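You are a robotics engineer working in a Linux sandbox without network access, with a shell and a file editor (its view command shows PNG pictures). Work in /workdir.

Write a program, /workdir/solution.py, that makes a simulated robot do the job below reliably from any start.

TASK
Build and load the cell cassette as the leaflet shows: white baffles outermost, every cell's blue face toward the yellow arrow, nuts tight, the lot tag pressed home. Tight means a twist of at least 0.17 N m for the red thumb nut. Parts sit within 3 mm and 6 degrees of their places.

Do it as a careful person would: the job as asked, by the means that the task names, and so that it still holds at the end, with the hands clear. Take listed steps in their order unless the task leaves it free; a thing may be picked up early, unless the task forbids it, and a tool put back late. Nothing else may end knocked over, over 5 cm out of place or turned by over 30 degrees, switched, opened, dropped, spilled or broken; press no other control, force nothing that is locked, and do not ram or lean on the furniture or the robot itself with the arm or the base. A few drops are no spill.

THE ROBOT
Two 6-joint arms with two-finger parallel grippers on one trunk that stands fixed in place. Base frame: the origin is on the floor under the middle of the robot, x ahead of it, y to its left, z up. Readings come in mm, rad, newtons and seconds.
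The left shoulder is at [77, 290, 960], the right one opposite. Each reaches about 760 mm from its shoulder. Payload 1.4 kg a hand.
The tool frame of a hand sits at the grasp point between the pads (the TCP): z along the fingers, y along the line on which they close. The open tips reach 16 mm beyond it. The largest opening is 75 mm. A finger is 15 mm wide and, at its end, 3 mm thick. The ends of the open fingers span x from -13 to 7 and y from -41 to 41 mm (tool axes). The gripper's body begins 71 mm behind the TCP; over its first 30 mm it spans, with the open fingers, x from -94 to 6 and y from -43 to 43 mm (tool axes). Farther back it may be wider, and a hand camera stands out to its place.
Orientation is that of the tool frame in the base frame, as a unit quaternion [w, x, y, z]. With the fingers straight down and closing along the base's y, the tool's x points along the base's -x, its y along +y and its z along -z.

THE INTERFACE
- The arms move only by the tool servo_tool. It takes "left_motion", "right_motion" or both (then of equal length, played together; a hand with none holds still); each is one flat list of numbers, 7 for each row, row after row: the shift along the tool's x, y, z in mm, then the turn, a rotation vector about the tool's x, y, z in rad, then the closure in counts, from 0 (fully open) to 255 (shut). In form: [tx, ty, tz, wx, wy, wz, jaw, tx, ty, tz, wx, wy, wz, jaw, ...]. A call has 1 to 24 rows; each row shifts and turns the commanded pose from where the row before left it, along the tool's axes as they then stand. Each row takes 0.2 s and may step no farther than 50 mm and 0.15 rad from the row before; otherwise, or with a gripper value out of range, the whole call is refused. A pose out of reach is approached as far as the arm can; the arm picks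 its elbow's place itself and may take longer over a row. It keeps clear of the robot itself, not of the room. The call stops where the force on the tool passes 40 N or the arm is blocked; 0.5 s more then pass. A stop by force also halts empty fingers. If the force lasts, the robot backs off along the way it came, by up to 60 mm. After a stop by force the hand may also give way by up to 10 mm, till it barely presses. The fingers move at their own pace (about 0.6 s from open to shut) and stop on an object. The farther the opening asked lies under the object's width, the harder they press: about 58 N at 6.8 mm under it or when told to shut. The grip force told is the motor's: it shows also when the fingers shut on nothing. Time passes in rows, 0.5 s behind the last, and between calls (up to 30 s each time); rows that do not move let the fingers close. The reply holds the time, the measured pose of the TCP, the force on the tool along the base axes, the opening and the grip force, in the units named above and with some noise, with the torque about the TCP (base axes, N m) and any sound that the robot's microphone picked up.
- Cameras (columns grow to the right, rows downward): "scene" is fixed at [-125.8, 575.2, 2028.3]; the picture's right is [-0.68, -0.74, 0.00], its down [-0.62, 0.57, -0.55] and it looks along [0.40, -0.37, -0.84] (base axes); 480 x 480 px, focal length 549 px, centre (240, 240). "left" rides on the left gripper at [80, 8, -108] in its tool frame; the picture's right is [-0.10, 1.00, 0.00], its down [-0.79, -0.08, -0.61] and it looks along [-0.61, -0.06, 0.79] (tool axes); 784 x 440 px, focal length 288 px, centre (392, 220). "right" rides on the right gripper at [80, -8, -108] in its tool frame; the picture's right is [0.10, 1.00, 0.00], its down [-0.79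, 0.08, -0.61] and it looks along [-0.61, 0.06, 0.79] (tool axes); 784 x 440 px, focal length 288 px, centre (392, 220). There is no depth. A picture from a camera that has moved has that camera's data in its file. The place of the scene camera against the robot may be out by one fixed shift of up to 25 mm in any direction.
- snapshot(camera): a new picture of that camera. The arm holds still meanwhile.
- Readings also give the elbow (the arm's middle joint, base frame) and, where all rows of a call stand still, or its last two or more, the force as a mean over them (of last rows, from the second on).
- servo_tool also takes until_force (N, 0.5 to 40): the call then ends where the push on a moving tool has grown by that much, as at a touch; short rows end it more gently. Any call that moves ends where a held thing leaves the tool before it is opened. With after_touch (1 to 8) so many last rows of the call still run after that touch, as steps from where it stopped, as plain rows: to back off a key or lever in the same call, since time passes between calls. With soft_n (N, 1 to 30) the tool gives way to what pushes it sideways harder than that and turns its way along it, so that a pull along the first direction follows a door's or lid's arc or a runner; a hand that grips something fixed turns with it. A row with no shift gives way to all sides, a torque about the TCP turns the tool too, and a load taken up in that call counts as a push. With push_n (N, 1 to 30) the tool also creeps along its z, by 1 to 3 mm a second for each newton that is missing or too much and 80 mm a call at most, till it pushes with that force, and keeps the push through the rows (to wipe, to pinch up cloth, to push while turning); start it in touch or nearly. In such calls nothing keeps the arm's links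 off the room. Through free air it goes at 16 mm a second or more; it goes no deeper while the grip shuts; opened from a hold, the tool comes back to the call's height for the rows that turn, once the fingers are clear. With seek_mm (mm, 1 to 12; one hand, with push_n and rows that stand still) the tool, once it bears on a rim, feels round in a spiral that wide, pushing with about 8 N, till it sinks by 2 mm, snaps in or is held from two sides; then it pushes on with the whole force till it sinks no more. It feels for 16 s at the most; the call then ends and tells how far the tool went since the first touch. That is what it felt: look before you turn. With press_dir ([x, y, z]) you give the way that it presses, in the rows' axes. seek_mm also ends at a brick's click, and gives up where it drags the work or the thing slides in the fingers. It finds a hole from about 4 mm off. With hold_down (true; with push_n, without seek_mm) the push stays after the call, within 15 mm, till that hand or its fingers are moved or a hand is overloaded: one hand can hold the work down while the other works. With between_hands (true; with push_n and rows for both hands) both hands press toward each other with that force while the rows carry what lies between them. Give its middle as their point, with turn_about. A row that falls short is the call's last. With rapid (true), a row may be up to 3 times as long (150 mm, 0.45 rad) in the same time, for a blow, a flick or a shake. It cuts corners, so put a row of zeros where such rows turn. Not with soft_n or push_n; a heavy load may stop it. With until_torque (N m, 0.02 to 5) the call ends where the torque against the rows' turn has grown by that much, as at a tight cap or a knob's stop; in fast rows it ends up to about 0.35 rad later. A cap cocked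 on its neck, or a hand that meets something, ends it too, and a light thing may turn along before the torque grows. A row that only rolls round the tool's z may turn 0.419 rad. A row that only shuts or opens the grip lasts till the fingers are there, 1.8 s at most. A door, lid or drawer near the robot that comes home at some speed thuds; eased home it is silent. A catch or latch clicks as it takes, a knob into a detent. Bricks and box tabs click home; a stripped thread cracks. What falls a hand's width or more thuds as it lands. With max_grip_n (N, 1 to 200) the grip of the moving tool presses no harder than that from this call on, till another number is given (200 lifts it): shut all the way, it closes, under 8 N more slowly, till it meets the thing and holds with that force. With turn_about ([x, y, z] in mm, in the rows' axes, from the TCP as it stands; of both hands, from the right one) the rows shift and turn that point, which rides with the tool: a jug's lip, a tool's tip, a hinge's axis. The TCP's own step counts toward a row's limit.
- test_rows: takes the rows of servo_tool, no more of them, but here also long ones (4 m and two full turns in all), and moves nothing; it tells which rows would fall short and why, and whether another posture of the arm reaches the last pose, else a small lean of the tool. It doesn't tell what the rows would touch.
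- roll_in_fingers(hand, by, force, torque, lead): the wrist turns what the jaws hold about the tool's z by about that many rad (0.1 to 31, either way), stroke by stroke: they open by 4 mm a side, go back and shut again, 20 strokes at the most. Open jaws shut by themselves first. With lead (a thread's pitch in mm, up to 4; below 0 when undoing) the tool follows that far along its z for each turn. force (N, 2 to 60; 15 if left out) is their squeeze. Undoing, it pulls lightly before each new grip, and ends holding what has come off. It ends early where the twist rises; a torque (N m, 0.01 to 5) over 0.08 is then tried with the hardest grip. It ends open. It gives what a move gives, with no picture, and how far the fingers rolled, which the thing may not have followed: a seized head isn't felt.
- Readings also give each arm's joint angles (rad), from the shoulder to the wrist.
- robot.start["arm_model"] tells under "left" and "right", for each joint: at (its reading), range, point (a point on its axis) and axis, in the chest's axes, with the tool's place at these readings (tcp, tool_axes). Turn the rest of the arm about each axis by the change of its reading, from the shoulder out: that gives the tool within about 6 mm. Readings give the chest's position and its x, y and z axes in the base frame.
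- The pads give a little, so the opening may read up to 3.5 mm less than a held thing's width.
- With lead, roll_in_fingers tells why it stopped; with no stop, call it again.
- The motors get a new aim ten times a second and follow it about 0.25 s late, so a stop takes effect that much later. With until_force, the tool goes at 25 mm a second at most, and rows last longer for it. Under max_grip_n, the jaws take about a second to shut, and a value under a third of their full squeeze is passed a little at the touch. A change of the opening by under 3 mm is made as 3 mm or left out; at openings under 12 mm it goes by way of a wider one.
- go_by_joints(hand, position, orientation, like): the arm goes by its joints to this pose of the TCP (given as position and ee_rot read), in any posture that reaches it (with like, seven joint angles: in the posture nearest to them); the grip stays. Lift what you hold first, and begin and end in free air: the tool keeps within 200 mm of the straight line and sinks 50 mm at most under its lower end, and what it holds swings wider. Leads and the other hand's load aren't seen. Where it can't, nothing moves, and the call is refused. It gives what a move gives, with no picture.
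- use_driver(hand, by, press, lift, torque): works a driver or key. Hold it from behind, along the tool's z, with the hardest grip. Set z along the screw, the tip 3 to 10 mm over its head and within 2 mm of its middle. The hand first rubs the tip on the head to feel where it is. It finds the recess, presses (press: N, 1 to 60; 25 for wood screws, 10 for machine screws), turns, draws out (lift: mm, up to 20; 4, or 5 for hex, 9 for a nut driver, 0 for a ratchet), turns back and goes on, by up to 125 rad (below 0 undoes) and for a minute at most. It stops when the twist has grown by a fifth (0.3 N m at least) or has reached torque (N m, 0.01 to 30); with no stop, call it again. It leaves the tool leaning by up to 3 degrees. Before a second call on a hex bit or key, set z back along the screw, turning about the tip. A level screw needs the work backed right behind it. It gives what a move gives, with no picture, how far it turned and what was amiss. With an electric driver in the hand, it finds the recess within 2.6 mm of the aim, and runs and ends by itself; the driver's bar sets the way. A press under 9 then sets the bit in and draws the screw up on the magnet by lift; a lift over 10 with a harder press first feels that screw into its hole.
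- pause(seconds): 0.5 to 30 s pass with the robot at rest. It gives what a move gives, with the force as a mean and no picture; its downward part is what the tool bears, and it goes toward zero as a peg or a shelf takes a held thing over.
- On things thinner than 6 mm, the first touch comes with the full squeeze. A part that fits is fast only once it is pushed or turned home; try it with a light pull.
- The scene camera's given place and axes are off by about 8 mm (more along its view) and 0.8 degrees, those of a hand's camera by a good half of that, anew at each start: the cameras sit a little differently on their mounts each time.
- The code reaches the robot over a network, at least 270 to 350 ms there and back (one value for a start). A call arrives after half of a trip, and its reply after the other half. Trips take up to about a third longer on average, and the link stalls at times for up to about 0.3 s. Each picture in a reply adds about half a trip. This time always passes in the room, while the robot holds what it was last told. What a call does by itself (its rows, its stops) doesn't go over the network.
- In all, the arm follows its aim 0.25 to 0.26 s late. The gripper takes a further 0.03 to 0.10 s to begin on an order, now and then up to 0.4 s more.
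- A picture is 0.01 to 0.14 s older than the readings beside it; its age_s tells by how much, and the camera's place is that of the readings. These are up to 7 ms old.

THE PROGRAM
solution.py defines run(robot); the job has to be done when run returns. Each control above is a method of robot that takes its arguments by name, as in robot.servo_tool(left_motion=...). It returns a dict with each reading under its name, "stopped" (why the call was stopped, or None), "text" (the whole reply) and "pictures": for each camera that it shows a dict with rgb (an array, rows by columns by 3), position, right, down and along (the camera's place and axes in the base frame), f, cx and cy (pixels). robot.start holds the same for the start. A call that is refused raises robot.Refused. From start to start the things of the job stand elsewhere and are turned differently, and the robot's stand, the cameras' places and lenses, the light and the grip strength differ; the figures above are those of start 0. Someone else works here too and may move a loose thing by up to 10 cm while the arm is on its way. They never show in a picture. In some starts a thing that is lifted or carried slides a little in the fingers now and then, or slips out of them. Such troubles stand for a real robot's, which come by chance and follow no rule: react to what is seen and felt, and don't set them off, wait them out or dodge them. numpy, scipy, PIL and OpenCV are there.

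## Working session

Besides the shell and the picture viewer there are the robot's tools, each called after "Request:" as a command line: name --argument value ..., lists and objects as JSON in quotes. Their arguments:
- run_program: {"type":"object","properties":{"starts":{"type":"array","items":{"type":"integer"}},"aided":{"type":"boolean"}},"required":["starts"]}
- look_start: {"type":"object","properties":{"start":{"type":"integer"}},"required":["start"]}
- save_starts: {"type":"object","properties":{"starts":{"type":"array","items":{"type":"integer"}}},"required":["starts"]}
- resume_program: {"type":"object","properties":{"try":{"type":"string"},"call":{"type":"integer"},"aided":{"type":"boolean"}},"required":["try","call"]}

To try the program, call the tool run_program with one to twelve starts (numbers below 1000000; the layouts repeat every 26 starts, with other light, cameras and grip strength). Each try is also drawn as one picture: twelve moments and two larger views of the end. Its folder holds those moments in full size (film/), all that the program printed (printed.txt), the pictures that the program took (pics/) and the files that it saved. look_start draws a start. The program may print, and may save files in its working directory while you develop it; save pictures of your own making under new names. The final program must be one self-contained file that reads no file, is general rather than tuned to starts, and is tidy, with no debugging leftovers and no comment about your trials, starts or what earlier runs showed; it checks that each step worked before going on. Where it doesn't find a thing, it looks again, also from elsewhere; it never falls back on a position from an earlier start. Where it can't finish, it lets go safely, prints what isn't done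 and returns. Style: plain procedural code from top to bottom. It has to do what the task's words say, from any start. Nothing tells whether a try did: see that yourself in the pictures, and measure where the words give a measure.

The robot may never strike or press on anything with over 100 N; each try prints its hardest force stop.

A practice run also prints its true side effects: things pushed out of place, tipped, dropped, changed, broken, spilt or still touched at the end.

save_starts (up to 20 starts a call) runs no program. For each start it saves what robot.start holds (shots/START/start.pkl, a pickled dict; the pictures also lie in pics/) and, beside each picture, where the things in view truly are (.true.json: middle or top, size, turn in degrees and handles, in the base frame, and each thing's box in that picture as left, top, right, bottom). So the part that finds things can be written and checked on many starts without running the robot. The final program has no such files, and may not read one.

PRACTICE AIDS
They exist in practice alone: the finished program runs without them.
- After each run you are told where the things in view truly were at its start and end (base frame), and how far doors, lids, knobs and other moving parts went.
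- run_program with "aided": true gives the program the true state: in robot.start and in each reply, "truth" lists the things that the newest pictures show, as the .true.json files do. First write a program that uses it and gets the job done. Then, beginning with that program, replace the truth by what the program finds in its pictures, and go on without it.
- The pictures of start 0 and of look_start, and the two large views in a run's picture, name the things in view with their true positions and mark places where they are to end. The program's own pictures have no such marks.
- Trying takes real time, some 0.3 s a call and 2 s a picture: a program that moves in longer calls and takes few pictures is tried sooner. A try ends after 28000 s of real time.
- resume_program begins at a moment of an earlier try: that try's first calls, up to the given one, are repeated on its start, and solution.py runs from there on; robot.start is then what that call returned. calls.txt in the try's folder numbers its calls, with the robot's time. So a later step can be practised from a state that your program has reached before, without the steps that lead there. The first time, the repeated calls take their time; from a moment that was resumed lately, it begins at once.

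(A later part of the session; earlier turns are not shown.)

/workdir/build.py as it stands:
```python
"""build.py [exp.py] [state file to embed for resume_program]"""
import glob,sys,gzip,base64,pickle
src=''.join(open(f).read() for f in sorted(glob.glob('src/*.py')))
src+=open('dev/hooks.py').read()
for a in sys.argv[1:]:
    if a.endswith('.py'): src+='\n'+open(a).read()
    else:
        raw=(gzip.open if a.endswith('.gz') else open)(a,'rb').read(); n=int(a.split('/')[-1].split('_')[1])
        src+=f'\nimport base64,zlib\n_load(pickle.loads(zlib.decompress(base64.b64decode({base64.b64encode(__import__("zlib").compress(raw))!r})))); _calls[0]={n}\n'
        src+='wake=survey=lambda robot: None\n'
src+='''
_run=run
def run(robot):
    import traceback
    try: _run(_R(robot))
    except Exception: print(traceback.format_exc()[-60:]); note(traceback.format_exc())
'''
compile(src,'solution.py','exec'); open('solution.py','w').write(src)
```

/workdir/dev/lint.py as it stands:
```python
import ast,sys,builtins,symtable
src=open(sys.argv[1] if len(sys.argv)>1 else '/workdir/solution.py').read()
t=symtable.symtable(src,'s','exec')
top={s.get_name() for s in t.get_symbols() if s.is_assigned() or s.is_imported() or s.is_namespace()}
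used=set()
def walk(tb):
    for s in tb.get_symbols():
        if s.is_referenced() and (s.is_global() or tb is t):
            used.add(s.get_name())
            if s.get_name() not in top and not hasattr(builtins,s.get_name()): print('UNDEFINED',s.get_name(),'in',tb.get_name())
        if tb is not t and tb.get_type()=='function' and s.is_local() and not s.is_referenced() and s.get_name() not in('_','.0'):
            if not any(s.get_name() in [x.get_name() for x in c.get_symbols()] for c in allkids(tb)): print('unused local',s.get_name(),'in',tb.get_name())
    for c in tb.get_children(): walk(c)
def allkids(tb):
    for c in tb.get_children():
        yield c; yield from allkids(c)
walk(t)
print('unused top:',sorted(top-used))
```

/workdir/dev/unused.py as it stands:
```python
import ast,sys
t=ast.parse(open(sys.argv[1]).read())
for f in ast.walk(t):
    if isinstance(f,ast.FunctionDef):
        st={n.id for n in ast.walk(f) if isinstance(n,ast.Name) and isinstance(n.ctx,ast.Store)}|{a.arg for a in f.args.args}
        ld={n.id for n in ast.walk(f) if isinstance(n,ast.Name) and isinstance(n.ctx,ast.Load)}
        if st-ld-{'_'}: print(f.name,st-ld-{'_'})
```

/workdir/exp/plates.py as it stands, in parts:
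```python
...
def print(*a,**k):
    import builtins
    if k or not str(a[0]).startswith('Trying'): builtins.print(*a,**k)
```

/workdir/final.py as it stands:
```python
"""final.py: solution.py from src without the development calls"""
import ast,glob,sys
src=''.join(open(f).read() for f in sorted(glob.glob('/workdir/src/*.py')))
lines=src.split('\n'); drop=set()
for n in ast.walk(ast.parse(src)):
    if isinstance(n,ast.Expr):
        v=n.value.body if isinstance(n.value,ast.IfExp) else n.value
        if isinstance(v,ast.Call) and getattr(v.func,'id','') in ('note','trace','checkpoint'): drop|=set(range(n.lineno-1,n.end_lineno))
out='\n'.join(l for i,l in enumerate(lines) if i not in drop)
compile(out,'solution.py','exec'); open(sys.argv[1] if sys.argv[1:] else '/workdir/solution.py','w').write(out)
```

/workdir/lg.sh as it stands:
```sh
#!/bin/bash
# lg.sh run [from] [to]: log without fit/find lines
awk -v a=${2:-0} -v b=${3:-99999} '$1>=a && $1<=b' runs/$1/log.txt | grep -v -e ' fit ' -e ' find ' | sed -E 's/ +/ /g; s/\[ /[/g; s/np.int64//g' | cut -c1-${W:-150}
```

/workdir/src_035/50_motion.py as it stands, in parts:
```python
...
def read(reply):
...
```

```bash
cd /workdir && export OMP_NUM_THREADS=1 OPENBLAS_NUM_THREADS=1 && rm -rf runs/034_*/pics runs/034_*/ov_*.jpg runs/034_*/st_*.gz runs/036_*/pics runs/036_*/ov_*.jpg runs/036_*/st_*.gz runs/035_*/ov_*.jpg && for d in runs/035_*; do case $d in *121|*123) ;; *) rm -rf $d/pics $d/st_*.gz;; esac; done; du -sh runs; df -h /workdir | tail -1; python final.py /tmp/clean.py && python dev/unused.py /tmp/clean.py; python dev/lint.py 2>&1 | grep -v "unused local" | head; awk 'length>124' /tmp/clean.py | head; wc -l /tmp/clean.py; python build.py && rm -rf src_037 && cp -r src src_037
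```

```text
1.2G	runs
/dev/vda        252G  3.0G   79G   4% /
unused top: ['_', '_load', 'axis', 'os']
3052 /tmp/clean.py
```

Request:
run_program --starts '[128,129,130,131,132,133,134,135,136,137,138,139]'

```text
start 128: the program ran to its end; ended at 2481 s after 1097 calls; force stops 0; side effects: none; picture: runs/037_start128/film.png
truly, at the start (base frame, mm): cassette base middle [467.0, -16.0, 790.0], turned -83.0 degrees; end plate middle [488.0, 407.0, 781.0], turned -76.0 degrees; side comb middle [490.0, 208.0, 747.0], turned -3.0 degrees; end plate middle [501.0, 355.0, 781.0], turned -76.0 degrees; side comb middle [488.0, 257.0, 747.0], turned 3.0 degrees; baffle plate middle [519.0, -310.0, 780.0], turned -95.0 degrees; half-cut solar cell middle [365.0, -297.0, 780.0], turned -95.0 degrees; half-cut solar cell middle [387.0, -298.0, 780.0], turned -95.0 degrees; half-cut solar cell middle [409.0, -300.0, 780.0], turned -95.0 degrees; half-cut solar cell middle [431.0, -302.0, 780.0], turned -95.0 degrees; half-cut solar cell middle [453.0, -304.0, 780.0], turned -95.0 degrees; half-cut solar cell middle [475.0, -306.0, 780.0], turned -95.0 degrees; half-cut solar cell middle [497.0, -308.0, 780.0], turned -95.0 degrees; baffle plate middle [541.0, -312.0, 780.0], turned -95.0 degrees; locking bar middle [270.0, -164.0, 745.0], turned 92.0 degrees; red thumb nut middle [319.0, -195.0, 747.0], turned 5.0 degrees
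truly, at the end (base frame, mm): cassette base middle [412.0, -45.0, 790.0], turned -122.0 degrees; end plate middle [466.0, 40.0, 783.0], turned -122.0 degrees; side comb middle [462.0, -92.0, 801.0], turned 58.0 degrees; end plate middle [344.0, -154.0, 783.0], turned -122.0 degrees; side comb middle [349.0, -21.0, 801.0], turned -122.0 degrees; baffle plate middle [357.0, -130.0, 782.0], turned -32.0 degrees; half-cut solar cell middle [393.0, -75.0, 782.0], turned 148.0 degrees; half-cut solar cell middle [381.0, -93.0, 782.0], turned 148.0 degrees; half-cut solar cell middle [428.0, -19.0, 782.0], turned 148.0 degrees; half-cut solar cell middle [369.0, -111.0, 782.0], turned 148.0 degrees; half-cut solar cell middle [440.0, 0.0, 782.0], turned 148.0 degrees; half-cut solar cell middle [407.0, -57.0, 782.0], turned 148.0 degrees; half-cut solar cell middle [416.0, -37.0, 782.0], turned 148.0 degrees; baffle plate middle [452.0, 18.0, 782.0], turned 148.0 degrees; locking bar middle [405.0, -56.0, 821.0], turned 58.0 degrees; red thumb nut middle [344.0, -153.0, 833.0], turned 79.0 degrees
The cassette is built and loaded.

start 129: the program ran to its end; ended at 2267 s after 972 calls; force stops 0; side effects: none; picture: runs/037_start129/film.png
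truly, at the start (base frame, mm): cassette base middle [491.0, 85.0, 790.0], turned -93.0 degrees; end plate middle [520.0, 455.0, 781.0], turned -92.0 degrees; side comb middle [409.0, 296.0, 747.0], turned -2.0 degrees; end plate middle [518.0, 401.0, 781.0], turned -92.0 degrees; side comb middle [430.0, 355.0, 747.0], turned -1.0 degrees; baffle plate middle [577.0, -192.0, 780.0], turned -106.0 degrees; half-cut solar cell middle [429.0, -150.0, 780.0], turned -106.0 degrees; half-cut solar cell middle [450.0, -156.0, 780.0], turned -106.0 degrees; half-cut solar cell middle [471.0, -162.0, 780.0], turned -106.0 degrees; half-cut solar cell middle [492.0, -168.0, 780.0], turned -106.0 degrees; half-cut solar cell middle [513.0, -174.0, 780.0], turned -106.0 degrees; half-cut solar cell middle [535.0, -180.0, 780.0], turned -106.0 degrees; half-cut solar cell middle [556.0, -186.0, 780.0], turned -106.0 degrees; baffle plate middle [598.0, -198.0, 780.0], turned -106.0 degrees; locking bar middle [349.0, 67.0, 745.0], turned 83.0 degrees; red thumb nut middle [351.0, -128.0, 747.0], turned -95.0 degrees
truly, at the end (base frame, mm): cassette base middle [402.0, 94.0, 790.0], turned -77.0 degrees; end plate middle [431.0, -30.0, 783.0], turned -77.0 degrees; side comb middle [469.0, 97.0, 801.0], turned 103.0 degrees; end plate middle [378.0, 193.0, 783.0], turned -77.0 degrees; side comb middle [340.0, 67.0, 801.0], turned -77.0 degrees; baffle plate middle [427.0, -3.0, 782.0], turned -167.0 degrees; half-cut solar cell middle [413.0, 39.0, 782.0], turned -167.0 degrees; half-cut solar cell middle [398.0, 103.0, 782.0], turned -167.0 degrees; half-cut solar cell middle [409.0, 61.0, 782.0], turned -167.0 degrees; half-cut solar cell middle [390.0, 147.0, 782.0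], turned -167.0 degrees; half-cut solar cell middle [420.0, 18.0, 782.0], turned -167.0 degrees; half-cut solar cell middle [405.0, 82.0, 782.0], turned -167.0 degrees; half-cut solar cell middle [394.0, 124.0, 782.0], turned -167.0 degrees; baffle plate middle [384.0, 167.0, 782.0], turned -167.0 degrees; locking bar middle [405.0, 81.0, 821.0], turned 103.0 degrees; red thumb nut middle [379.0, 192.0, 833.0], turned -148.0 degrees
The cassette is built and loaded.

start 130: the program ran to its end; ended at 2281 s after 998 calls; force stops 0; side effects: none; picture: runs/037_start130/film.png
truly, at the start (base frame, mm): cassette base middle [483.0, 70.0, 790.0], turned -96.0 degrees; end plate middle [465.0, 427.0, 781.0], turned -92.0 degrees; side comb middle [423.0, 285.0, 747.0], turned 8.0 degrees; end plate middle [463.0, 373.0, 781.0], turned -92.0 degrees; side comb middle [532.0, 502.0, 747.0], turned -168.0 degrees; baffle plate middle [587.0, -232.0, 780.0], turned -89.0 degrees; half-cut solar cell middle [433.0, -236.0, 780.0], turned -89.0 degrees; half-cut solar cell middle [455.0, -235.0, 780.0], turned -89.0 degrees; half-cut solar cell middle [477.0, -235.0, 780.0], turned -89.0 degrees; half-cut solar cell middle [499.0, -234.0, 780.0], turned -89.0 degrees; half-cut solar cell middle [521.0, -234.0, 780.0], turned -89.0 degrees; half-cut solar cell middle [543.0, -233.0, 780.0], turned -89.0 degrees; half-cut solar cell middle [565.0, -233.0, 780.0], turned -89.0 degrees; baffle plate middle [609.0, -232.0, 780.0], turned -89.0 degrees; locking bar middle [285.0, -7.0, 745.0], turned -87.0 degrees; red thumb nut middle [323.0, -318.0, 747.0], turned -87.0 degrees
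truly, at the end (base frame, mm): cassette base middle [383.0, 10.0, 790.0], turned -94.0 degrees; end plate middle [374.0, -117.0, 783.0], turned -94.0 degrees; side comb middle [316.0, 2.0, 801.0], turned -94.0 degrees; end plate middle [390.0, 111.0, 783.0], turned -94.0 degrees; side comb middle [449.0, -7.0, 801.0], turned 86.0 degrees; baffle plate middle [377.0, -91.0, 782.0], turned 176.0 degrees; half-cut solar cell middle [382.0, -25.0, 782.0], turned 176.0 degrees; half-cut solar cell middle [386.0, 63.0, 782.0], turned 176.0 degrees; half-cut solar cell middle [378.0, -69.0, 782.0], turned 176.0 degrees; half-cut solar cell middle [384.0, 19.0, 782.0], turned 176.0 degrees; half-cut solar cell middle [379.0, -47.0, 782.0], turned 176.0 degrees; half-cut solar cell middle [381.0, -3.0, 782.0], turned 176.0 degrees; half-cut solar cell middle [385.0, 41.0, 782.0], turned 176.0 degrees; baffle plate middle [389.0, 85.0, 782.0], turned 176.0 degrees; locking bar middle [382.0, -2.0, 821.0], turned -94.0 degrees; red thumb nut middle [374.0, -117.0, 833.0], turned -73.0 degrees
Trying again: comb 2 is not where it was
The cassette is built and loaded.

start 131: the program ran to its end; ended at 2194 s after 980 calls; force stops 0; side effects: none; picture: runs/037_start131/film.png
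truly, at the start (base frame, mm): cassette base middle [460.0, -27.0, 790.0], turned -88.0 degrees; end plate middle [486.0, 321.0, 781.0], turned -85.0 degrees; side comb middle [433.0, 149.0, 747.0], turned 3.0 degrees; end plate middle [491.0, 268.0, 781.0], turned -85.0 degrees; side comb middle [468.0, 203.0, 747.0], turned -3.0 degrees; baffle plate middle [551.0, -284.0, 780.0], turned -83.0 degrees; half-cut solar cell middle [398.0, -303.0, 780.0], turned -83.0 degrees; half-cut solar cell middle [420.0, -300.0, 780.0], turned -83.0 degrees; half-cut solar cell middle [442.0, -298.0, 780.0], turned -83.0 degrees; half-cut solar cell middle [464.0, -295.0, 780.0], turned -83.0 degrees; half-cut solar cell middle [486.0, -292.0, 780.0], turned -83.0 degrees; half-cut solar cell middle [507.0, -289.0, 780.0], turned -83.0 degrees; half-cut solar cell middle [529.0, -286.0, 780.0], turned -83.0 degrees; baffle plate middle [573.0, -281.0, 780.0], turned -83.0 degrees; locking bar middle [308.0, -42.0, 745.0], turned -92.0 degrees; red thumb nut middle [321.0, -206.0, 747.0], turned -70.0 degrees
truly, at the end (base frame, mm): cassette base middle [458.0, -27.0, 790.0], turned -88.0 degrees; end plate middle [461.0, -155.0, 783.0], turned -89.0 degrees; side comb middle [525.0, -38.0, 801.0], turned 91.0 degrees; end plate middle [456.0, 74.0, 783.0], turned -88.0 degrees; side comb middle [392.0, -41.0, 801.0], turned -89.0 degrees; baffle plate middle [462.0, -128.0, 782.0], turned 1.0 degrees; half-cut solar cell middle [457.0, -40.0, 782.0], turned -178.0 degrees; half-cut solar cell middle [460.0, -84.0, 782.0], turned -178.0 degrees; half-cut solar cell middle [458.0, -18.0, 782.0], turned -178.0 degrees; half-cut solar cell middle [459.0, -106.0, 782.0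], turned -178.0 degrees; half-cut solar cell middle [457.0, 26.0, 782.0], turned -178.0 degrees; half-cut solar cell middle [459.0, -62.0, 782.0], turned -178.0 degrees; half-cut solar cell middle [457.0, 4.0, 782.0], turned -179.0 degrees; baffle plate middle [457.0, 48.0, 782.0], turned 1.0 degrees; locking bar middle [459.0, -40.0, 821.0], turned -89.0 degrees; red thumb nut middle [456.0, 74.0, 833.0], turned -126.0 degrees
Trying again: stopped in row 1 (right hand): the held thing left the tool; the commanded pose is now the measured one
Trying again: stopped in row 7 (right hand): the held thing left the tool; the commanded pose is now the measured one
The cassette is built and loaded.

start 132: the program ran to its end; ended at 2250 s after 1024 calls; force stops 0; side effects: none; picture: runs/037_start132/film.png
truly, at the start (base frame, mm): cassette base middle [498.0, 40.0, 790.0], turned 96.0 degrees; end plate middle [532.0, 411.0, 781.0], turned -86.0 degrees; side comb middle [551.0, 242.0, 747.0], turned -171.0 degrees; end plate middle [536.0, 357.0, 781.0], turned -86.0 degrees; side comb middle [510.0, 299.0, 747.0], turned 0.0 degrees; baffle plate middle [596.0, -237.0, 780.0], turned -86.0 degrees; half-cut solar cell middle [442.0, -247.0, 780.0], turned -86.0 degrees; half-cut solar cell middle [464.0, -245.0, 780.0], turned -86.0 degrees; half-cut solar cell middle [486.0, -244.0, 780.0], turned -86.0 degrees; half-cut solar cell middle [508.0, -243.0, 780.0], turned -86.0 degrees; half-cut solar cell middle [530.0, -241.0, 780.0], turned -86.0 degrees; half-cut solar cell middle [552.0, -240.0, 780.0], turned -86.0 degrees; half-cut solar cell middle [574.0, -238.0, 780.0], turned -86.0 degrees; baffle plate middle [618.0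, -235.0, 780.0], turned -86.0 degrees; locking bar middle [351.0, 130.0, 745.0], turned -91.0 degrees; red thumb nut middle [383.0, -175.0, 747.0], turned 92.0 degrees
truly, at the end (base frame, mm): cassette base middle [406.0, 20.0, 790.0], turned 88.0 degrees; end plate middle [402.0, -81.0, 783.0], turned -92.0 degrees; side comb middle [473.0, 31.0, 801.0], turned 88.0 degrees; end plate middle [410.0, 147.0, 783.0], turned -92.0 degrees; side comb middle [339.0, 35.0, 801.0], turned -92.0 degrees; baffle plate middle [403.0, -54.0, 782.0], turned -2.0 degrees; half-cut solar cell middle [403.0, -33.0, 782.0], turned -2.0 degrees; half-cut solar cell middle [407.0, 77.0, 782.0], turned -2.0 degrees; half-cut solar cell middle [405.0, 55.0, 782.0], turned -2.0 degrees; half-cut solar cell middle [404.0, -11.0, 782.0], turned -2.0 degrees; half-cut solar cell middle [406.0, 34.0, 782.0], turned -2.0 degrees; half-cut solar cell middle [404.0, 11.0, 782.0], turned -2.0 degrees; half-cut solar cell middle [407.0, 100.0, 782.0], turned -2.0 degrees; baffle plate middle [410.0, 121.0, 782.0], turned -2.0 degrees; locking bar middle [406.0, 32.0, 821.0], turned -92.0 degrees; red thumb nut middle [403.0, -81.0, 833.0], turned 142.0 degrees
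The cassette is built and loaded.

start 133: the program ran to its end; ended at 2254 s after 1022 calls; force stops 0; side effects: none; picture: runs/037_start133/film.png
truly, at the start (base frame, mm): cassette base middle [470.0, 71.0, 790.0], turned -80.0 degrees; end plate middle [619.0, 489.0, 781.0], turned -92.0 degrees; side comb middle [510.0, 291.0, 747.0], turned 1.0 degrees; end plate middle [617.0, 435.0, 781.0], turned -92.0 degrees; side comb middle [574.0, 355.0, 747.0], turned 6.0 degrees; baffle plate middle [603.0, -219.0, 780.0], turned -98.0 degrees; half-cut solar cell middle [451.0, -198.0, 780.0], turned -98.0 degrees; half-cut solar cell middle [473.0, -201.0, 780.0], turned -98.0 degrees; half-cut solar cell middle [494.0, -204.0, 780.0], turned -98.0 degrees; half-cut solar cell middle [516.0, -207.0, 780.0], turned -98.0 degrees; half-cut solar cell middle [538.0, -210.0, 780.0], turned -98.0 degrees; half-cut solar cell middle [560.0, -213.0, 780.0], turned -98.0 degrees; half-cut solar cell middle [582.0, -216.0, 780.0], turned -98.0 degrees; baffle plate middle [625.0, -222.0, 780.0], turned -98.0 degrees; locking bar middle [317.0, 347.0, 745.0], turned -85.0 degrees; red thumb nut middle [369.0, -268.0, 747.0], turned -137.0 degrees
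truly, at the end (base frame, mm): cassette base middle [469.0, 71.0, 790.0], turned -79.0 degrees; end plate middle [493.0, -54.0, 783.0], turned -79.0 degrees; side comb middle [406.0, 47.0, 801.0], turned -79.0 degrees; end plate middle [450.0, 171.0, 783.0], turned -79.0 degrees; side comb middle [537.0, 72.0, 801.0], turned 101.0 degrees; baffle plate middle [490.0, -27.0, 782.0], turned -169.0 degrees; half-cut solar cell middle [481.0, 16.0, 782.0], turned -169.0 degrees; half-cut solar cell middle [469.0, 81.0, 782.0], turned -169.0 degrees; half-cut solar cell middle [460.0, 124.0, 782.0], turned -170.0 degrees; half-cut solar cell middle [473.0, 59.0, 782.0], turned -169.0 degrees; half-cut solar cell middle [486.0, -5.0, 782.0], turned -169.0 degrees; half-cut solar cell middle [475.0, 37.0, 782.0], turned -169.0 degrees; half-cut solar cell middle [464.0, 103.0, 782.0], turned -169.0 degrees; baffle plate middle [455.0, 145.0, 782.0], turned -170.0 degrees; locking bar middle [472.0, 58.0, 821.0], turned 101.0 degrees; red thumb nut middle [493.0, -53.0, 833.0], turned -135.0 degrees
The cassette is built and loaded.

start 134: the program ran to its end; ended at 2841 s after 1185 calls; force stops 0; side effects: none; picture: runs/037_start134/film.png
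truly, at the start (base frame, mm): cassette base middle [492.0, 126.0, 790.0], turned -93.0 degrees; end plate middle [512.0, 484.0, 781.0], turned -88.0 degrees; side comb middle [530.0, 313.0, 747.0], turned 0.0 degrees; end plate middle [514.0, 430.0, 781.0], turned -88.0 degrees; side comb middle [576.0, 363.0, 747.0], turned 2.0 degrees; baffle plate middle [608.0, -185.0, 780.0], turned -109.0 degrees; half-cut solar cell middle [462.0, -136.0, 780.0], turned -109.0 degrees; half-cut solar cell middle [483.0, -143.0, 780.0], turned -109.0 degrees; half-cut solar cell middle [504.0, -150.0, 780.0], turned -109.0 degrees; half-cut solar cell middle [525.0, -157.0, 780.0], turned -109.0 degrees; half-cut solar cell middle [545.0, -164.0, 780.0], turned -109.0 degrees; half-cut solar cell middle [566.0, -171.0, 780.0], turned -109.0 degrees; half-cut solar cell middle [587.0, -178.0, 780.0], turned -109.0 degrees; baffle plate middle [629.0, -192.0, 780.0], turned -109.0 degrees; locking bar middle [365.0, 133.0, 745.0], turned -91.0 degrees; red thumb nut middle [339.0, -173.0, 747.0], turned -101.0 degrees
truly, at the end (base frame, mm): cassette base middle [422.0, 97.0, 790.0], turned -91.0 degrees; end plate middle [420.0, -31.0, 783.0], turned -91.0 degrees; side comb middle [356.0, 86.0, 801.0], turned -91.0 degrees; end plate middle [426.0, 198.0, 783.0], turned -91.0 degrees; side comb middle [490.0, 83.0, 801.0], turned 89.0 degrees; baffle plate middle [421.0, -4.0, 782.0], turned 178.0 degrees; half-cut solar cell middle [420.0, 18.0, 782.0], turned 179.0 degrees; half-cut solar cell middle [423.0, 85.0, 782.0], turned 179.0 degrees; half-cut solar cell middle [424.0, 106.0, 782.0], turned 178.0 degrees; half-cut solar cell middle [424.0, 62.0, 782.0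], turned 178.0 degrees; half-cut solar cell middle [422.0, 40.0, 782.0], turned 178.0 degrees; half-cut solar cell middle [422.0, 128.0, 782.0], turned 178.0 degrees; half-cut solar cell middle [424.0, 150.0, 782.0], turned 179.0 degrees; baffle plate middle [423.0, 172.0, 782.0], turned 179.0 degrees; locking bar middle [421.0, 83.0, 821.0], turned -92.0 degrees; red thumb nut middle [419.0, -30.0, 833.0], turned -55.0 degrees
The cassette is built and loaded.

start 135: the program ran to its end; ended at 2235 s after 974 calls; force stops 0; side effects: none; picture: runs/037_start135/film.png
truly, at the start (base frame, mm): cassette base middle [485.0, -8.0, 790.0], turned -80.0 degrees; end plate middle [537.0, 356.0, 781.0], turned -88.0 degrees; side comb middle [484.0, 200.0, 747.0], turned 175.0 degrees; end plate middle [539.0, 302.0, 781.0], turned -88.0 degrees; side comb middle [644.0, 475.0, 747.0], turned 171.0 degrees; baffle plate middle [535.0, -270.0, 780.0], turned -78.0 degrees; half-cut solar cell middle [384.0, -301.0, 780.0], turned -78.0 degrees; half-cut solar cell middle [406.0, -297.0, 780.0], turned -78.0 degrees; half-cut solar cell middle [427.0, -292.0, 780.0], turned -78.0 degrees; half-cut solar cell middle [449.0, -288.0, 780.0], turned -78.0 degrees; half-cut solar cell middle [470.0, -284.0, 780.0], turned -78.0 degrees; half-cut solar cell middle [492.0, -279.0, 780.0], turned -78.0 degrees; half-cut solar cell middle [513.0, -275.0, 780.0], turned -78.0 degrees; baffle plate middle [556.0, -266.0, 780.0], turned -78.0 degrees; locking bar middle [325.0, -27.0, 745.0], turned 91.0 degrees; red thumb nut middle [664.0, 38.0, 747.0], turned 108.0 degrees
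truly, at the end (base frame, mm): cassette base middle [413.0, 22.0, 790.0], turned -88.0 degrees; end plate middle [417.0, -105.0, 783.0], turned -88.0 degrees; side comb middle [480.0, 12.0, 801.0], turned 92.0 degrees; end plate middle [410.0, 123.0, 783.0], turned -88.0 degrees; side comb middle [347.0, 8.0, 801.0], turned -88.0 degrees; baffle plate middle [415.0, -79.0, 782.0], turned 2.0 degrees; half-cut solar cell middle [413.0, 31.0, 782.0], turned -178.0 degrees; half-cut solar cell middle [414.0, 9.0, 782.0], turned -178.0 degrees; half-cut solar cell middle [417.0, -57.0, 782.0], turned -178.0 degrees; half-cut solar cell middle [410.0, 75.0, 782.0], turned -178.0 degrees; half-cut solar cell middle [415.0, -13.0, 782.0], turned -178.0 degrees; half-cut solar cell middle [414.0, -35.0, 782.0], turned -178.0 degrees; half-cut solar cell middle [413.0, 53.0, 782.0], turned -178.0 degrees; baffle plate middle [410.0, 97.0, 782.0], turned 2.0 degrees; locking bar middle [413.0, 8.0, 821.0], turned 92.0 degrees; red thumb nut middle [409.0, 123.0, 833.0], turned 43.0 degrees
Trying again: nut 2 is not where it was
The cassette is built and loaded.

start 136: the program ran to its end; ended at 2321 s after 1010 calls; force stops 0; side effects: none; picture: runs/037_start136/film.png
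truly, at the start (base frame, mm): cassette base middle [419.0, -31.0, 790.0], turned -109.0 degrees; end plate middle [452.0, 371.0, 781.0], turned -104.0 degrees; side comb middle [408.0, 197.0, 747.0], turned -2.0 degrees; end plate middle [439.0, 318.0, 781.0], turned -104.0 degrees; side comb middle [383.0, 259.0, 747.0], turned 1.0 degrees; baffle plate middle [511.0, -294.0, 780.0], turned -78.0 degrees; half-cut solar cell middle [360.0, -327.0, 780.0], turned -78.0 degrees; half-cut solar cell middle [382.0, -323.0, 780.0], turned -78.0 degrees; half-cut solar cell middle [403.0, -318.0, 780.0], turned -78.0 degrees; half-cut solar cell middle [425.0, -313.0, 780.0], turned -78.0 degrees; half-cut solar cell middle [446.0, -308.0, 780.0], turned -78.0 degrees; half-cut solar cell middle [468.0, -304.0, 780.0], turned -78.0 degrees; half-cut solar cell middle [489.0, -299.0, 780.0], turned -78.0 degrees; baffle plate middle [532.0, -290.0, 780.0], turned -78.0 degrees; locking bar middle [249.0, 29.0, 745.0], turned -85.0 degrees; red thumb nut middle [284.0, -234.0, 747.0], turned 176.0 degrees
truly, at the end (base frame, mm): cassette base middle [417.0, -31.0, 790.0], turned -109.0 degrees; end plate middle [376.0, -152.0, 783.0], turned -109.0 degrees; side comb middle [349.0, -22.0, 801.0], turned -109.0 degrees; end plate middle [449.0, 65.0, 783.0], turned -109.0 degrees; side comb middle [476.0, -64.0, 801.0], turned 71.0 degrees; baffle plate middle [383.0, -126.0, 782.0], turned -19.0 degrees; half-cut solar cell middle [411.0, -43.0, 782.0], turned 161.0 degrees; half-cut solar cell middle [404.0, -64.0, 782.0], turned 161.0 degrees; half-cut solar cell middle [390.0, -105.0, 782.0], turned 161.0 degrees; half-cut solar cell middle [432.0, 19.0,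 782.0], turned 161.0 degrees; half-cut solar cell middle [399.0, -85.0, 782.0], turned 161.0 degrees; half-cut solar cell middle [418.0, -22.0, 782.0], turned 161.0 degrees; half-cut solar cell middle [428.0, -3.0, 782.0], turned 161.0 degrees; baffle plate middle [440.0, 40.0, 782.0], turned -19.0 degrees; locking bar middle [413.0, -43.0, 821.0], turned -109.0 degrees; red thumb nut middle [449.0, 64.0, 833.0], turned 27.0 degrees
The cassette is built and loaded.

start 137: the program ran to its end; ended at 3161 s after 1322 calls; force stops 0; side effects: none; picture: runs/037_start137/film.png
truly, at the start (base frame, mm): cassette base middle [439.0, 101.0, 790.0], turned -84.0 degrees; end plate middle [529.0, 486.0, 781.0], turned -85.0 degrees; side comb middle [495.0, 307.0, 747.0], turned 0.0 degrees; end plate middle [534.0, 432.0, 781.0], turned -85.0 degrees; side comb middle [454.0, 350.0, 747.0], turned 1.0 degrees; baffle plate middle [567.0, -202.0, 780.0], turned -96.0 degrees; half-cut solar cell middle [414.0, -185.0, 780.0], turned -96.0 degrees; half-cut solar cell middle [435.0, -187.0, 780.0], turned -96.0 degrees; half-cut solar cell middle [457.0, -190.0, 780.0], turned -96.0 degrees; half-cut solar cell middle [479.0, -192.0, 780.0], turned -96.0 degrees; half-cut solar cell middle [501.0, -195.0, 780.0], turned -96.0 degrees; half-cut solar cell middle [523.0, -197.0, 780.0], turned -96.0 degrees; half-cut solar cell middle [545.0, -200.0, 780.0], turned -96.0 degrees; baffle plate middle [588.0, -204.0, 780.0], turned -96.0 degrees; locking bar middle [289.0, 99.0, 745.0], turned -94.0 degrees; red thumb nut middle [301.0, -208.0, 747.0], turned -78.0 degrees
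truly, at the end (base frame, mm): cassette base middle [360.0, 75.0, 790.0], turned -92.0 degrees; end plate middle [355.0, -52.0, 783.0], turned -92.0 degrees; side comb middle [293.0, 66.0, 801.0], turned -92.0 degrees; end plate middle [364.0, 177.0, 783.0], turned -92.0 degrees; side comb middle [426.0, 61.0, 801.0], turned 88.0 degrees; baffle plate middle [356.0, -25.0, 782.0], turned 178.0 degrees; half-cut solar cell middle [357.0, -3.0, 782.0], turned 178.0 degrees; half-cut solar cell middle [359.0, 19.0, 782.0], turned 178.0 degrees; half-cut solar cell middle [362.0, 129.0, 782.0], turned 178.0 degrees; half-cut solar cell middle [360.0, 63.0, 782.0], turned 178.0 degrees; half-cut solar cell middle [358.0, 41.0, 782.0], turned 178.0 degrees; half-cut solar cell middle [361.0, 85.0, 782.0], turned 178.0 degrees; half-cut solar cell middle [361.0, 107.0, 782.0], turned 178.0 degrees; baffle plate middle [361.0, 151.0, 782.0], turned 178.0 degrees; locking bar middle [359.0, 62.0, 821.0], turned -92.0 degrees; red thumb nut middle [355.0, -52.0, 833.0], turned -164.0 degrees
Trying again: stopped in row 8 (left hand): the held thing left the tool; the commanded pose is now the measured one
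Trying again: stopped in row 24 (left hand): the held thing left the tool; the commanded pose is now the measured one
Trying again: tag is not where it was
Trying again: stopped in row 3 (left hand): the held thing left the tool; the commanded pose is now the measured one
Trying again: stopped in row 8 (left hand): the held thing left the tool; the commanded pose is now the measured one
Trying again: stopped in row 4 (right hand): the held thing left the tool; the commanded pose is now the measured one
Trying again: stopped in row 5 (left hand): the held thing left the tool; the commanded pose is now the measured one
The cassette is built and loaded.

start 138: the program ran to its end; ended at 2339 s after 1020 calls; force stops 0; side effects: none; picture: runs/037_start138/film.png
truly, at the start (base frame, mm): cassette base middle [487.0, 18.0, 790.0], turned 89.0 degrees; end plate middle [581.0, 435.0, 781.0], turned -108.0 degrees; side comb middle [656.0, 98.0, 747.0], turned -99.0 degrees; end plate middle [564.0, 384.0, 781.0], turned -108.0 degrees; side comb middle [526.0, 275.0, 747.0], turned -177.0 degrees; baffle plate middle [499.0, -239.0, 780.0], turned -74.0 degrees; half-cut solar cell middle [351.0, -282.0, 780.0], turned -74.0 degrees; half-cut solar cell middle [372.0, -276.0, 780.0], turned -74.0 degrees; half-cut solar cell middle [393.0, -270.0, 780.0], turned -74.0 degrees; half-cut solar cell middle [414.0, -264.0, 780.0], turned -74.0 degrees; half-cut solar cell middle [435.0, -258.0, 780.0], turned -74.0 degrees; half-cut solar cell middle [456.0, -251.0, 780.0], turned -74.0 degrees; half-cut solar cell middle [478.0, -245.0, 780.0], turned -74.0 degrees; baffle plate middle [520.0, -233.0, 780.0], turned -74.0 degrees; locking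 bar middle [335.0, 75.0, 745.0], turned -95.0 degrees; red thumb nut middle [636.0, -129.0, 747.0], turned -36.0 degrees
truly, at the end (base frame, mm): cassette base middle [419.0, 19.0, 790.0], turned 82.0 degrees; end plate middle [406.0, -81.0, 783.0], turned -98.0 degrees; side comb middle [355.0, 40.0, 801.0], turned -98.0 degrees; end plate middle [436.0, 145.0, 783.0], turned -97.0 degrees; side comb middle [487.0, 22.0, 801.0], turned 82.0 degrees; baffle plate middle [408.0, -55.0, 782.0], turned -8.0 degrees; half-cut solar cell middle [415.0, -12.0, 782.0], turned -8.0 degrees; half-cut solar cell middle [420.0, 32.0, 782.0], turned -8.0 degrees; half-cut solar cell middle [424.0, 54.0, 782.0], turned -8.0 degrees; half-cut solar cell middle [426.0, 75.0, 782.0], turned -8.0 degrees; half-cut solar cell middle [428.0, 97.0, 782.0], turned -8.0 degrees; half-cut solar cell middle [418.0, 10.0, 782.0], turned -8.0 degrees; half-cut solar cell middle [412.0, -34.0, 782.0], turned -8.0 degrees; baffle plate middle [431.0, 119.0, 782.0], turned -8.0 degrees; locking bar middle [421.0, 32.0, 821.0], turned -98.0 degrees; red thumb nut middle [437.0, 145.0, 833.0], turned -19.0 degrees
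The cassette is built and loaded.

start 139: the program ran to its end; ended at 2736 s after 1215 calls; force stops 0; side effects: none; picture: runs/037_start139/film.png
truly, at the start (base frame, mm): cassette base middle [495.0, 53.0, 790.0], turned -90.0 degrees; end plate middle [631.0, 435.0, 781.0], turned -95.0 degrees; side comb middle [535.0, 235.0, 747.0], turned -4.0 degrees; end plate middle [626.0, 381.0, 781.0], turned -95.0 degrees; side comb middle [617.0, 281.0, 747.0], turned 1.0 degrees; baffle plate middle [588.0, -235.0, 780.0], turned -73.0 degrees; half-cut solar cell middle [440.0, -280.0, 780.0], turned -73.0 degrees; half-cut solar cell middle [461.0, -274.0, 780.0], turned -73.0 degrees; half-cut solar cell middle [482.0, -267.0, 780.0], turned -73.0 degrees; half-cut solar cell middle [503.0, -261.0, 780.0], turned -73.0 degrees; half-cut solar cell middle [525.0, -255.0, 780.0], turned -73.0 degrees; half-cut solar cell middle [546.0, -248.0, 780.0], turned -73.0 degrees; half-cut solar cell middle [567.0, -242.0, 780.0], turned -73.0 degrees; baffle plate middle [609.0, -229.0, 780.0], turned -73.0 degrees; locking bar middle [365.0, 97.0, 745.0], turned 97.0 degrees; red thumb nut middle [615.0, 2.0, 747.0], turned -111.0 degrees
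truly, at the end (base frame, mm): cassette base middle [437.0, 11.0, 790.0], turned -98.0 degrees; end plate middle [419.0, -115.0, 783.0], turned -97.0 degrees; side comb middle [369.0, 8.0, 801.0], turned -98.0 degrees; end plate middle [450.0, 112.0, 783.0], turned -98.0 degrees; side comb middle [501.0, -10.0, 801.0], turned 82.0 degrees; baffle plate middle [424.0, -89.0, 782.0], turned 172.0 degrees; half-cut solar cell middle [430.0, -45.0, 782.0], turned 172.0 degrees; half-cut solar cell middle [426.0, -67.0, 782.0], turned 172.0 degrees; half-cut solar cell middle [431.0, -23.0, 782.0], turned 172.0 degrees; half-cut solar cell middle [442.0, 42.0, 782.0], turned 172.0 degrees; half-cut solar cell middle [439.0, 20.0, 782.0], turned 172.0 degrees; half-cut solar cell middle [435.0, -1.0, 782.0], turned 172.0 degrees; half-cut solar cell middle [445.0, 64.0, 782.0], turned 172.0 degrees; baffle plate middle [446.0, 86.0, 782.0], turned 172.0 degrees; locking bar middle [434.0, -2.0, 821.0], turned 82.0 degrees; red thumb nut middle [450.0, 111.0, 833.0], turned -46.0 degrees
The cassette is built and loaded.
```

View /workdir/runs/037_start128/film.png

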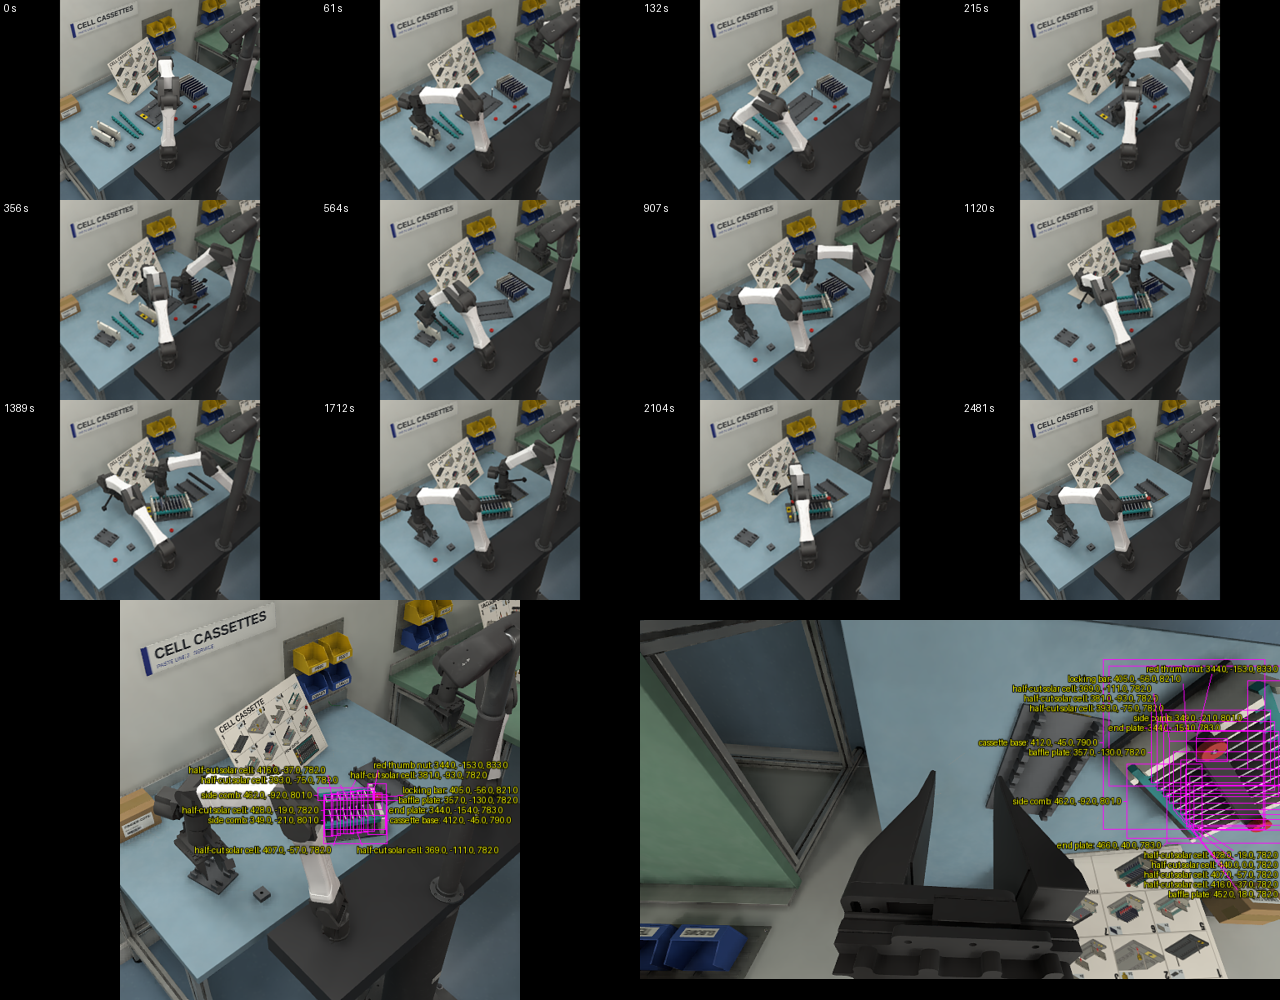

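```bash
cd /workdir; ls runs/037_start128/film | tr '\n' ' '; echo; for d in runs/037_*; do echo "== $d"; python - $d <<'EOF'
import sys,re
L=open(sys.argv[1]+'/log.txt').read().splitlines()
W=[];cur=[]
for l in L:
    w=l.split()
    if len(w)>2 and w[2]=='wrench':
        if w[3]=='600' and cur: W.append(cur);cur=[]
        cur.append(float(w[5]))
if cur: W.append(cur)
print('  wrench peaks',[(len(c),max(c),round(sum(c[-3:])/len(c[-3:]),2)) for c in W])
print('  snap',[l.split()[3] for l in L if ' push ' in l and 'snap' in l], 'PRESSED',[' '.join(l.split()[3:]) for l in L if 'PRESSED' in l], 'dips',sum(' dipped ' in l for l in L),'jiggles',sum(' jiggled ' in l for l in L))
print('  sounds',sorted(set(m for l in L if 'TEXT' in l for m in re.findall(r'heard[^|]*',l)))[:6])
EOF
done
```

```text
00_0s.png 01_61s.png 02_132s.png 03_215s.png 04_356s.png 05_564s.png 06_907s.png 07_1120s.png 08_1389s.png 09_1712s.png 10_2104s.png 11_2481s.png 
== runs/037_start128
  wrench peaks [(6, 0.31, 0.3), (3, 0.05, 0.02), (6, 0.33, 0.29)]
  snap ['25.5'] PRESSED ['True True [[-0.08 0.04 -0.16]]'] dips 1 jiggles 3
  sounds ['heard: snap']
== runs/037_start129
  wrench peaks [(3, 0.03, 0.01), (7, 0.32, 0.3), (9, 0.35, 0.32)]
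  snap ['19.5'] PRESSED ['True True [[-0.1 -0.1 -0.24]]'] dips 1 jiggles 1
  sounds ['heard: snap']
== runs/037_start130
  wrench peaks [(5, 0.32, 0.29), (9, 0.34, 0.3)]
  snap ['19.5'] PRESSED ['True True [[-0.08 0.02 0.66]]'] dips 1 jiggles 7
  sounds ['heard: snap']
== runs/037_start131
  wrench peaks [(10, 0.33, 0.32), (12, 0.35, 0.3)]
  snap ['19.5'] PRESSED ['True True [[-0.18 -0.12 -0.35]]'] dips 1 jiggles 2
  sounds ['heard: snap', 'heard: thud ']
== runs/037_start132
  wrench peaks [(9, 0.33, 0.3), (3, 0.07, 0.05), (5, 0.36, 0.31)]
  snap ['25.5'] PRESSED ['True True [[-0.1 -0.19 -0.78]]'] dips 1 jiggles 1
  sounds ['heard: snap']
== runs/037_start133
  wrench peaks [(3, 0.03, 0.01), (7, 0.32, 0.3), (3, 0.07, 0.06), (12, 0.32, 0.3)]
  snap ['15'] PRESSED [] dips 2 jiggles 2
  sounds ['heard: snap']
== runs/037_start134
  wrench peaks [(3, 0.09, 0.06), (13, 0.36, 0.32), (3, 0.12, 0.08), (11, 0.34, 0.3)]
  snap ['25.5'] PRESSED ['True True [[ 0.02 -0.11 0.06]]'] dips 1 jiggles 8
  sounds ['heard: snap']
== runs/037_start135
  wrench peaks [(10, 0.32, 0.3), (8, 0.33, 0.3)]
  snap ['25.5'] PRESSED ['True True [[-0.04 -0.08 -0.31]]'] dips 1 jiggles 1
  sounds ['heard: snap']
== runs/037_start136
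  wrench peaks [(6, 0.32, 0.29), (3, 0.07, 0.06), (11, 0.32, 0.3)]
  snap ['19.5'] PRESSED ['True True [[ 0.05 -0.08 -0.39]]'] dips 1 jiggles 7
  sounds ['heard: snap']
== runs/037_start137
  wrench peaks [(8, 0.31, 0.29), (9, 0.32, 0.31)]
  snap ['25.5'] PRESSED ['True True [[-0.01 0.06 -0.27]]'] dips 2 jiggles 3
  sounds ['heard: snap', 'heard: thud ']
== runs/037_start138
  wrench peaks [(10, 0.31, 0.29), (10, 0.35, 0.31)]
  snap ['19.5'] PRESSED ['True True [[-0.1 0.65 -0.28]]'] dips 1 jiggles 2
  sounds ['heard: snap']
== runs/037_start139
  wrench peaks [(3, 0.02, 0.01), (8, 0.32, 0.29), (10, 0.31, 0.29)]
  snap ['19.5'] PRESSED ['True True [[-0.17 0.05 -0.3 ]]'] dips 1 jiggles 10
  sounds ['heard: snap']
```

```bash
cd /workdir && W=160 ./lg.sh 037_start137 | grep -v "^ *$" | grep -E "TROUBLE|TRANSFER|FOUND|STOPOVER|RAKE|HANDOVER|DRAGGED|CLEARED|POOR|NO SIDE|RETAKE|CHECKPOINT tag|thud" | cut -c1-150 | head -70
```

```text
22 69.7 STOPOVER tag left [321.13 -76.6 ] 0
33 94.0 TROUBLE stopped in row 8 (left hand): the held thing left the tool; the commanded pose is now the measured one
35 98.8 CHECKPOINT tag wall 219 cpu 38
44 125.8 FOUND tag [285.43 265.07 749. ] [-1. 0. -0.02]
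44 125.8 CHECKPOINT tag wall 273 cpu 49
44 125.8 STOPOVER tag left [296.67 -88.7 ] 0
65 166.8 CHECKPOINT tag wall 320 cpu 54
65 166.8 TRANSFER tag left [-141.3 -55.3 16. ] [0.26 -0.72 -0.64]
104 248.4 CHECKPOINT tag wall 435 cpu 72
104 248.4 STOPOVER bar left [413.9 569.93] 0
152 355.7 DRAGGED base [-2.9 4.13 -0.01 -0.03 -0.01 0.58] [0.64 -0.89 -0.17 -0.37 0.22 -0.1 ]
152 355.7 CHECKPOINT tag wall 545 cpu 86
152 355.7 TRANSFER tag left [-141.3 -55.3 16. ] [0.02 -0.72 -0.7 ]
163 387.6 TROUBLE stopped in row 24 (left hand): the held thing left the tool; the commanded pose is now the measured one
165 391.7 CHECKPOINT tag wall 583 cpu 90
173 414.7 FOUND tag [263.59 180.67 752.04] [-0. -0.01 -1. ]
173 414.7 CHECKPOINT tag wall 611 cpu 99
173 414.7 STOPOVER tag right [280.83 -306.7 ] 1
198 488.8 CHECKPOINT tag wall 694 cpu 119
198 488.8 STOPOVER tag right [508.94 90.86] 0
219 539.0 CHECKPOINT tag wall 755 cpu 132
219 539.0 STOPOVER tag left [543.62 225.65] 0
223 555.4 TROUBLE tag is not where it was
224 560.5 CHECKPOINT tag wall 775 cpu 135
224 560.5 STOPOVER tag left [333.45 -120.92] 0
244 599.7 CHECKPOINT tag wall 827 cpu 143
244 599.7 TRANSFER tag left [-141.3 -55.3 16. ] [0.43 -0.55 -0.72]
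257 627.2 TEXT servo_tool heard: thud | stopped in row 3 (left hand): the held thing left the tool; the commanded pose is now the measured one
257 628.7 TROUBLE stopped in row 3 (left hand): the held thing left the tool; the commanded pose is now the measured one
257 628.7 CHECKPOINT tag wall 858 cpu 148
265 658.4 FOUND tag [466.79 121.82 747.73] [-1. 0. -0.04]
265 658.4 CHECKPOINT tag wall 902 cpu 161
267 673.6 RAKE tag None right [466.37 150.76 757.85] [-0.04 0.72 -0.69] [470.33 81.7 ] [471.33 64.25]
285 737.5 RAKED tag True [471.33 64.25]
285 737.5 CHECKPOINT tag wall 1000 cpu 187
293 767.8 FOUND tag [475.33 75.29 748.29] [-1. -0. -0.03]
293 767.8 CHECKPOINT tag wall 1047 cpu 202
293 767.8 STOPOVER tag left [286.01 -132.06] 0
314 813.6 CHECKPOINT tag wall 1102 cpu 211
314 813.6 TRANSFER tag left [-141.3 -55.3 16. ] [0.3 -0.62 -0.72]
335 871.6 TROUBLE stopped in row 8 (left hand): the held thing left the tool; the commanded pose is now the measured one
337 876.2 CHECKPOINT tag wall 1186 cpu 224
355 937.1 FOUND tag [312.5 258.2 747.54] [-1. 0. 0.01]
355 937.1 CHECKPOINT tag wall 1260 cpu 244
355 937.1 STOPOVER tag left [291.64 -109.07] 0
378 993.5 CHECKPOINT tag wall 1329 cpu 255
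378 993.5 TRANSFER tag left [-141.3 -55.3 16. ] [0.33 -0.61 -0.72]
414 1076.0 CHECKPOINT tag wall 1459 cpu 276
439 1131.5 NO SIDE VIEW
439 1131.5 CHECKPOINT tag wall 1532 cpu 287
439 1131.5 TRANSFER end plate 1 left [-114. 0. 10.] [0.34 0.03 -0.94]
452 1163.1 NO SIDE VIEW
471 1196.1 TRANSFER end plate 2 left [114. 0. 10.] [0.34 0.03 -0.94]
508 1275.0 TRANSFER comb 1 left [0. -66.5 54. ] [0. -0. -1.]
544 1353.4 TRANSFER comb 2 left [0. 66.5 54. ] [-0.17 0. -0.99]
574 1421.7 TRANSFER baffle 1 right [88. 0. 10.] [0.06 0.5 -0.87]
608 1497.4 TRANSFER baffle 2 right [-88. 0. 10.] [0.08 0.7 -0.71]
650 1588.2 TRANSFER cell 2 right [66. 0. 10.] [0.02 0.17 -0.98]
682 1655.6 TRANSFER cell 7 right [44. 0. 10.] [0.02 0.17 -0.98]
711 1716.5 TRANSFER cell 3 right [22. 0. 10.] [0.02 0.17 -0.98]
740 1778.7 TRANSFER cell 4 right [0. 0. 10.] [0.04 0.34 -0.94]
771 1846.5 TRANSFER cell 5 right [-22. 0. 10.] [0.04 0.34 -0.94]
806 1921.7 TRANSFER cell 1 right [-44. 0. 10.] [0.05 0.5 -0.87]
836 1983.7 TRANSFER cell 6 right [-66. 0. 10.] [0.05 0.5 -0.87]
846 2010.2 TROUBLE stopped in row 4 (right hand): the held thing left the tool; the commanded pose is now the measured one
855 2043.5 FOUND cell 6 [459.5 -194.25 779.06] [-0.07 -0. 1. ]
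855 2043.5 TRANSFER cell 6 right [-66. 0. 10.] [-0. 0.5 -0.87]
887 2115.6 TRANSFER bar left [0. 0. 76.] [0. -0.01 -1. ]
899 2145.7 TROUBLE stopped in row 5 (left hand): the held thing left the tool; the commanded pose is now the measured one
907 2169.0 FOUND bar [412.44 568.12 744.96] [-0.01 0.04 1. ]
```

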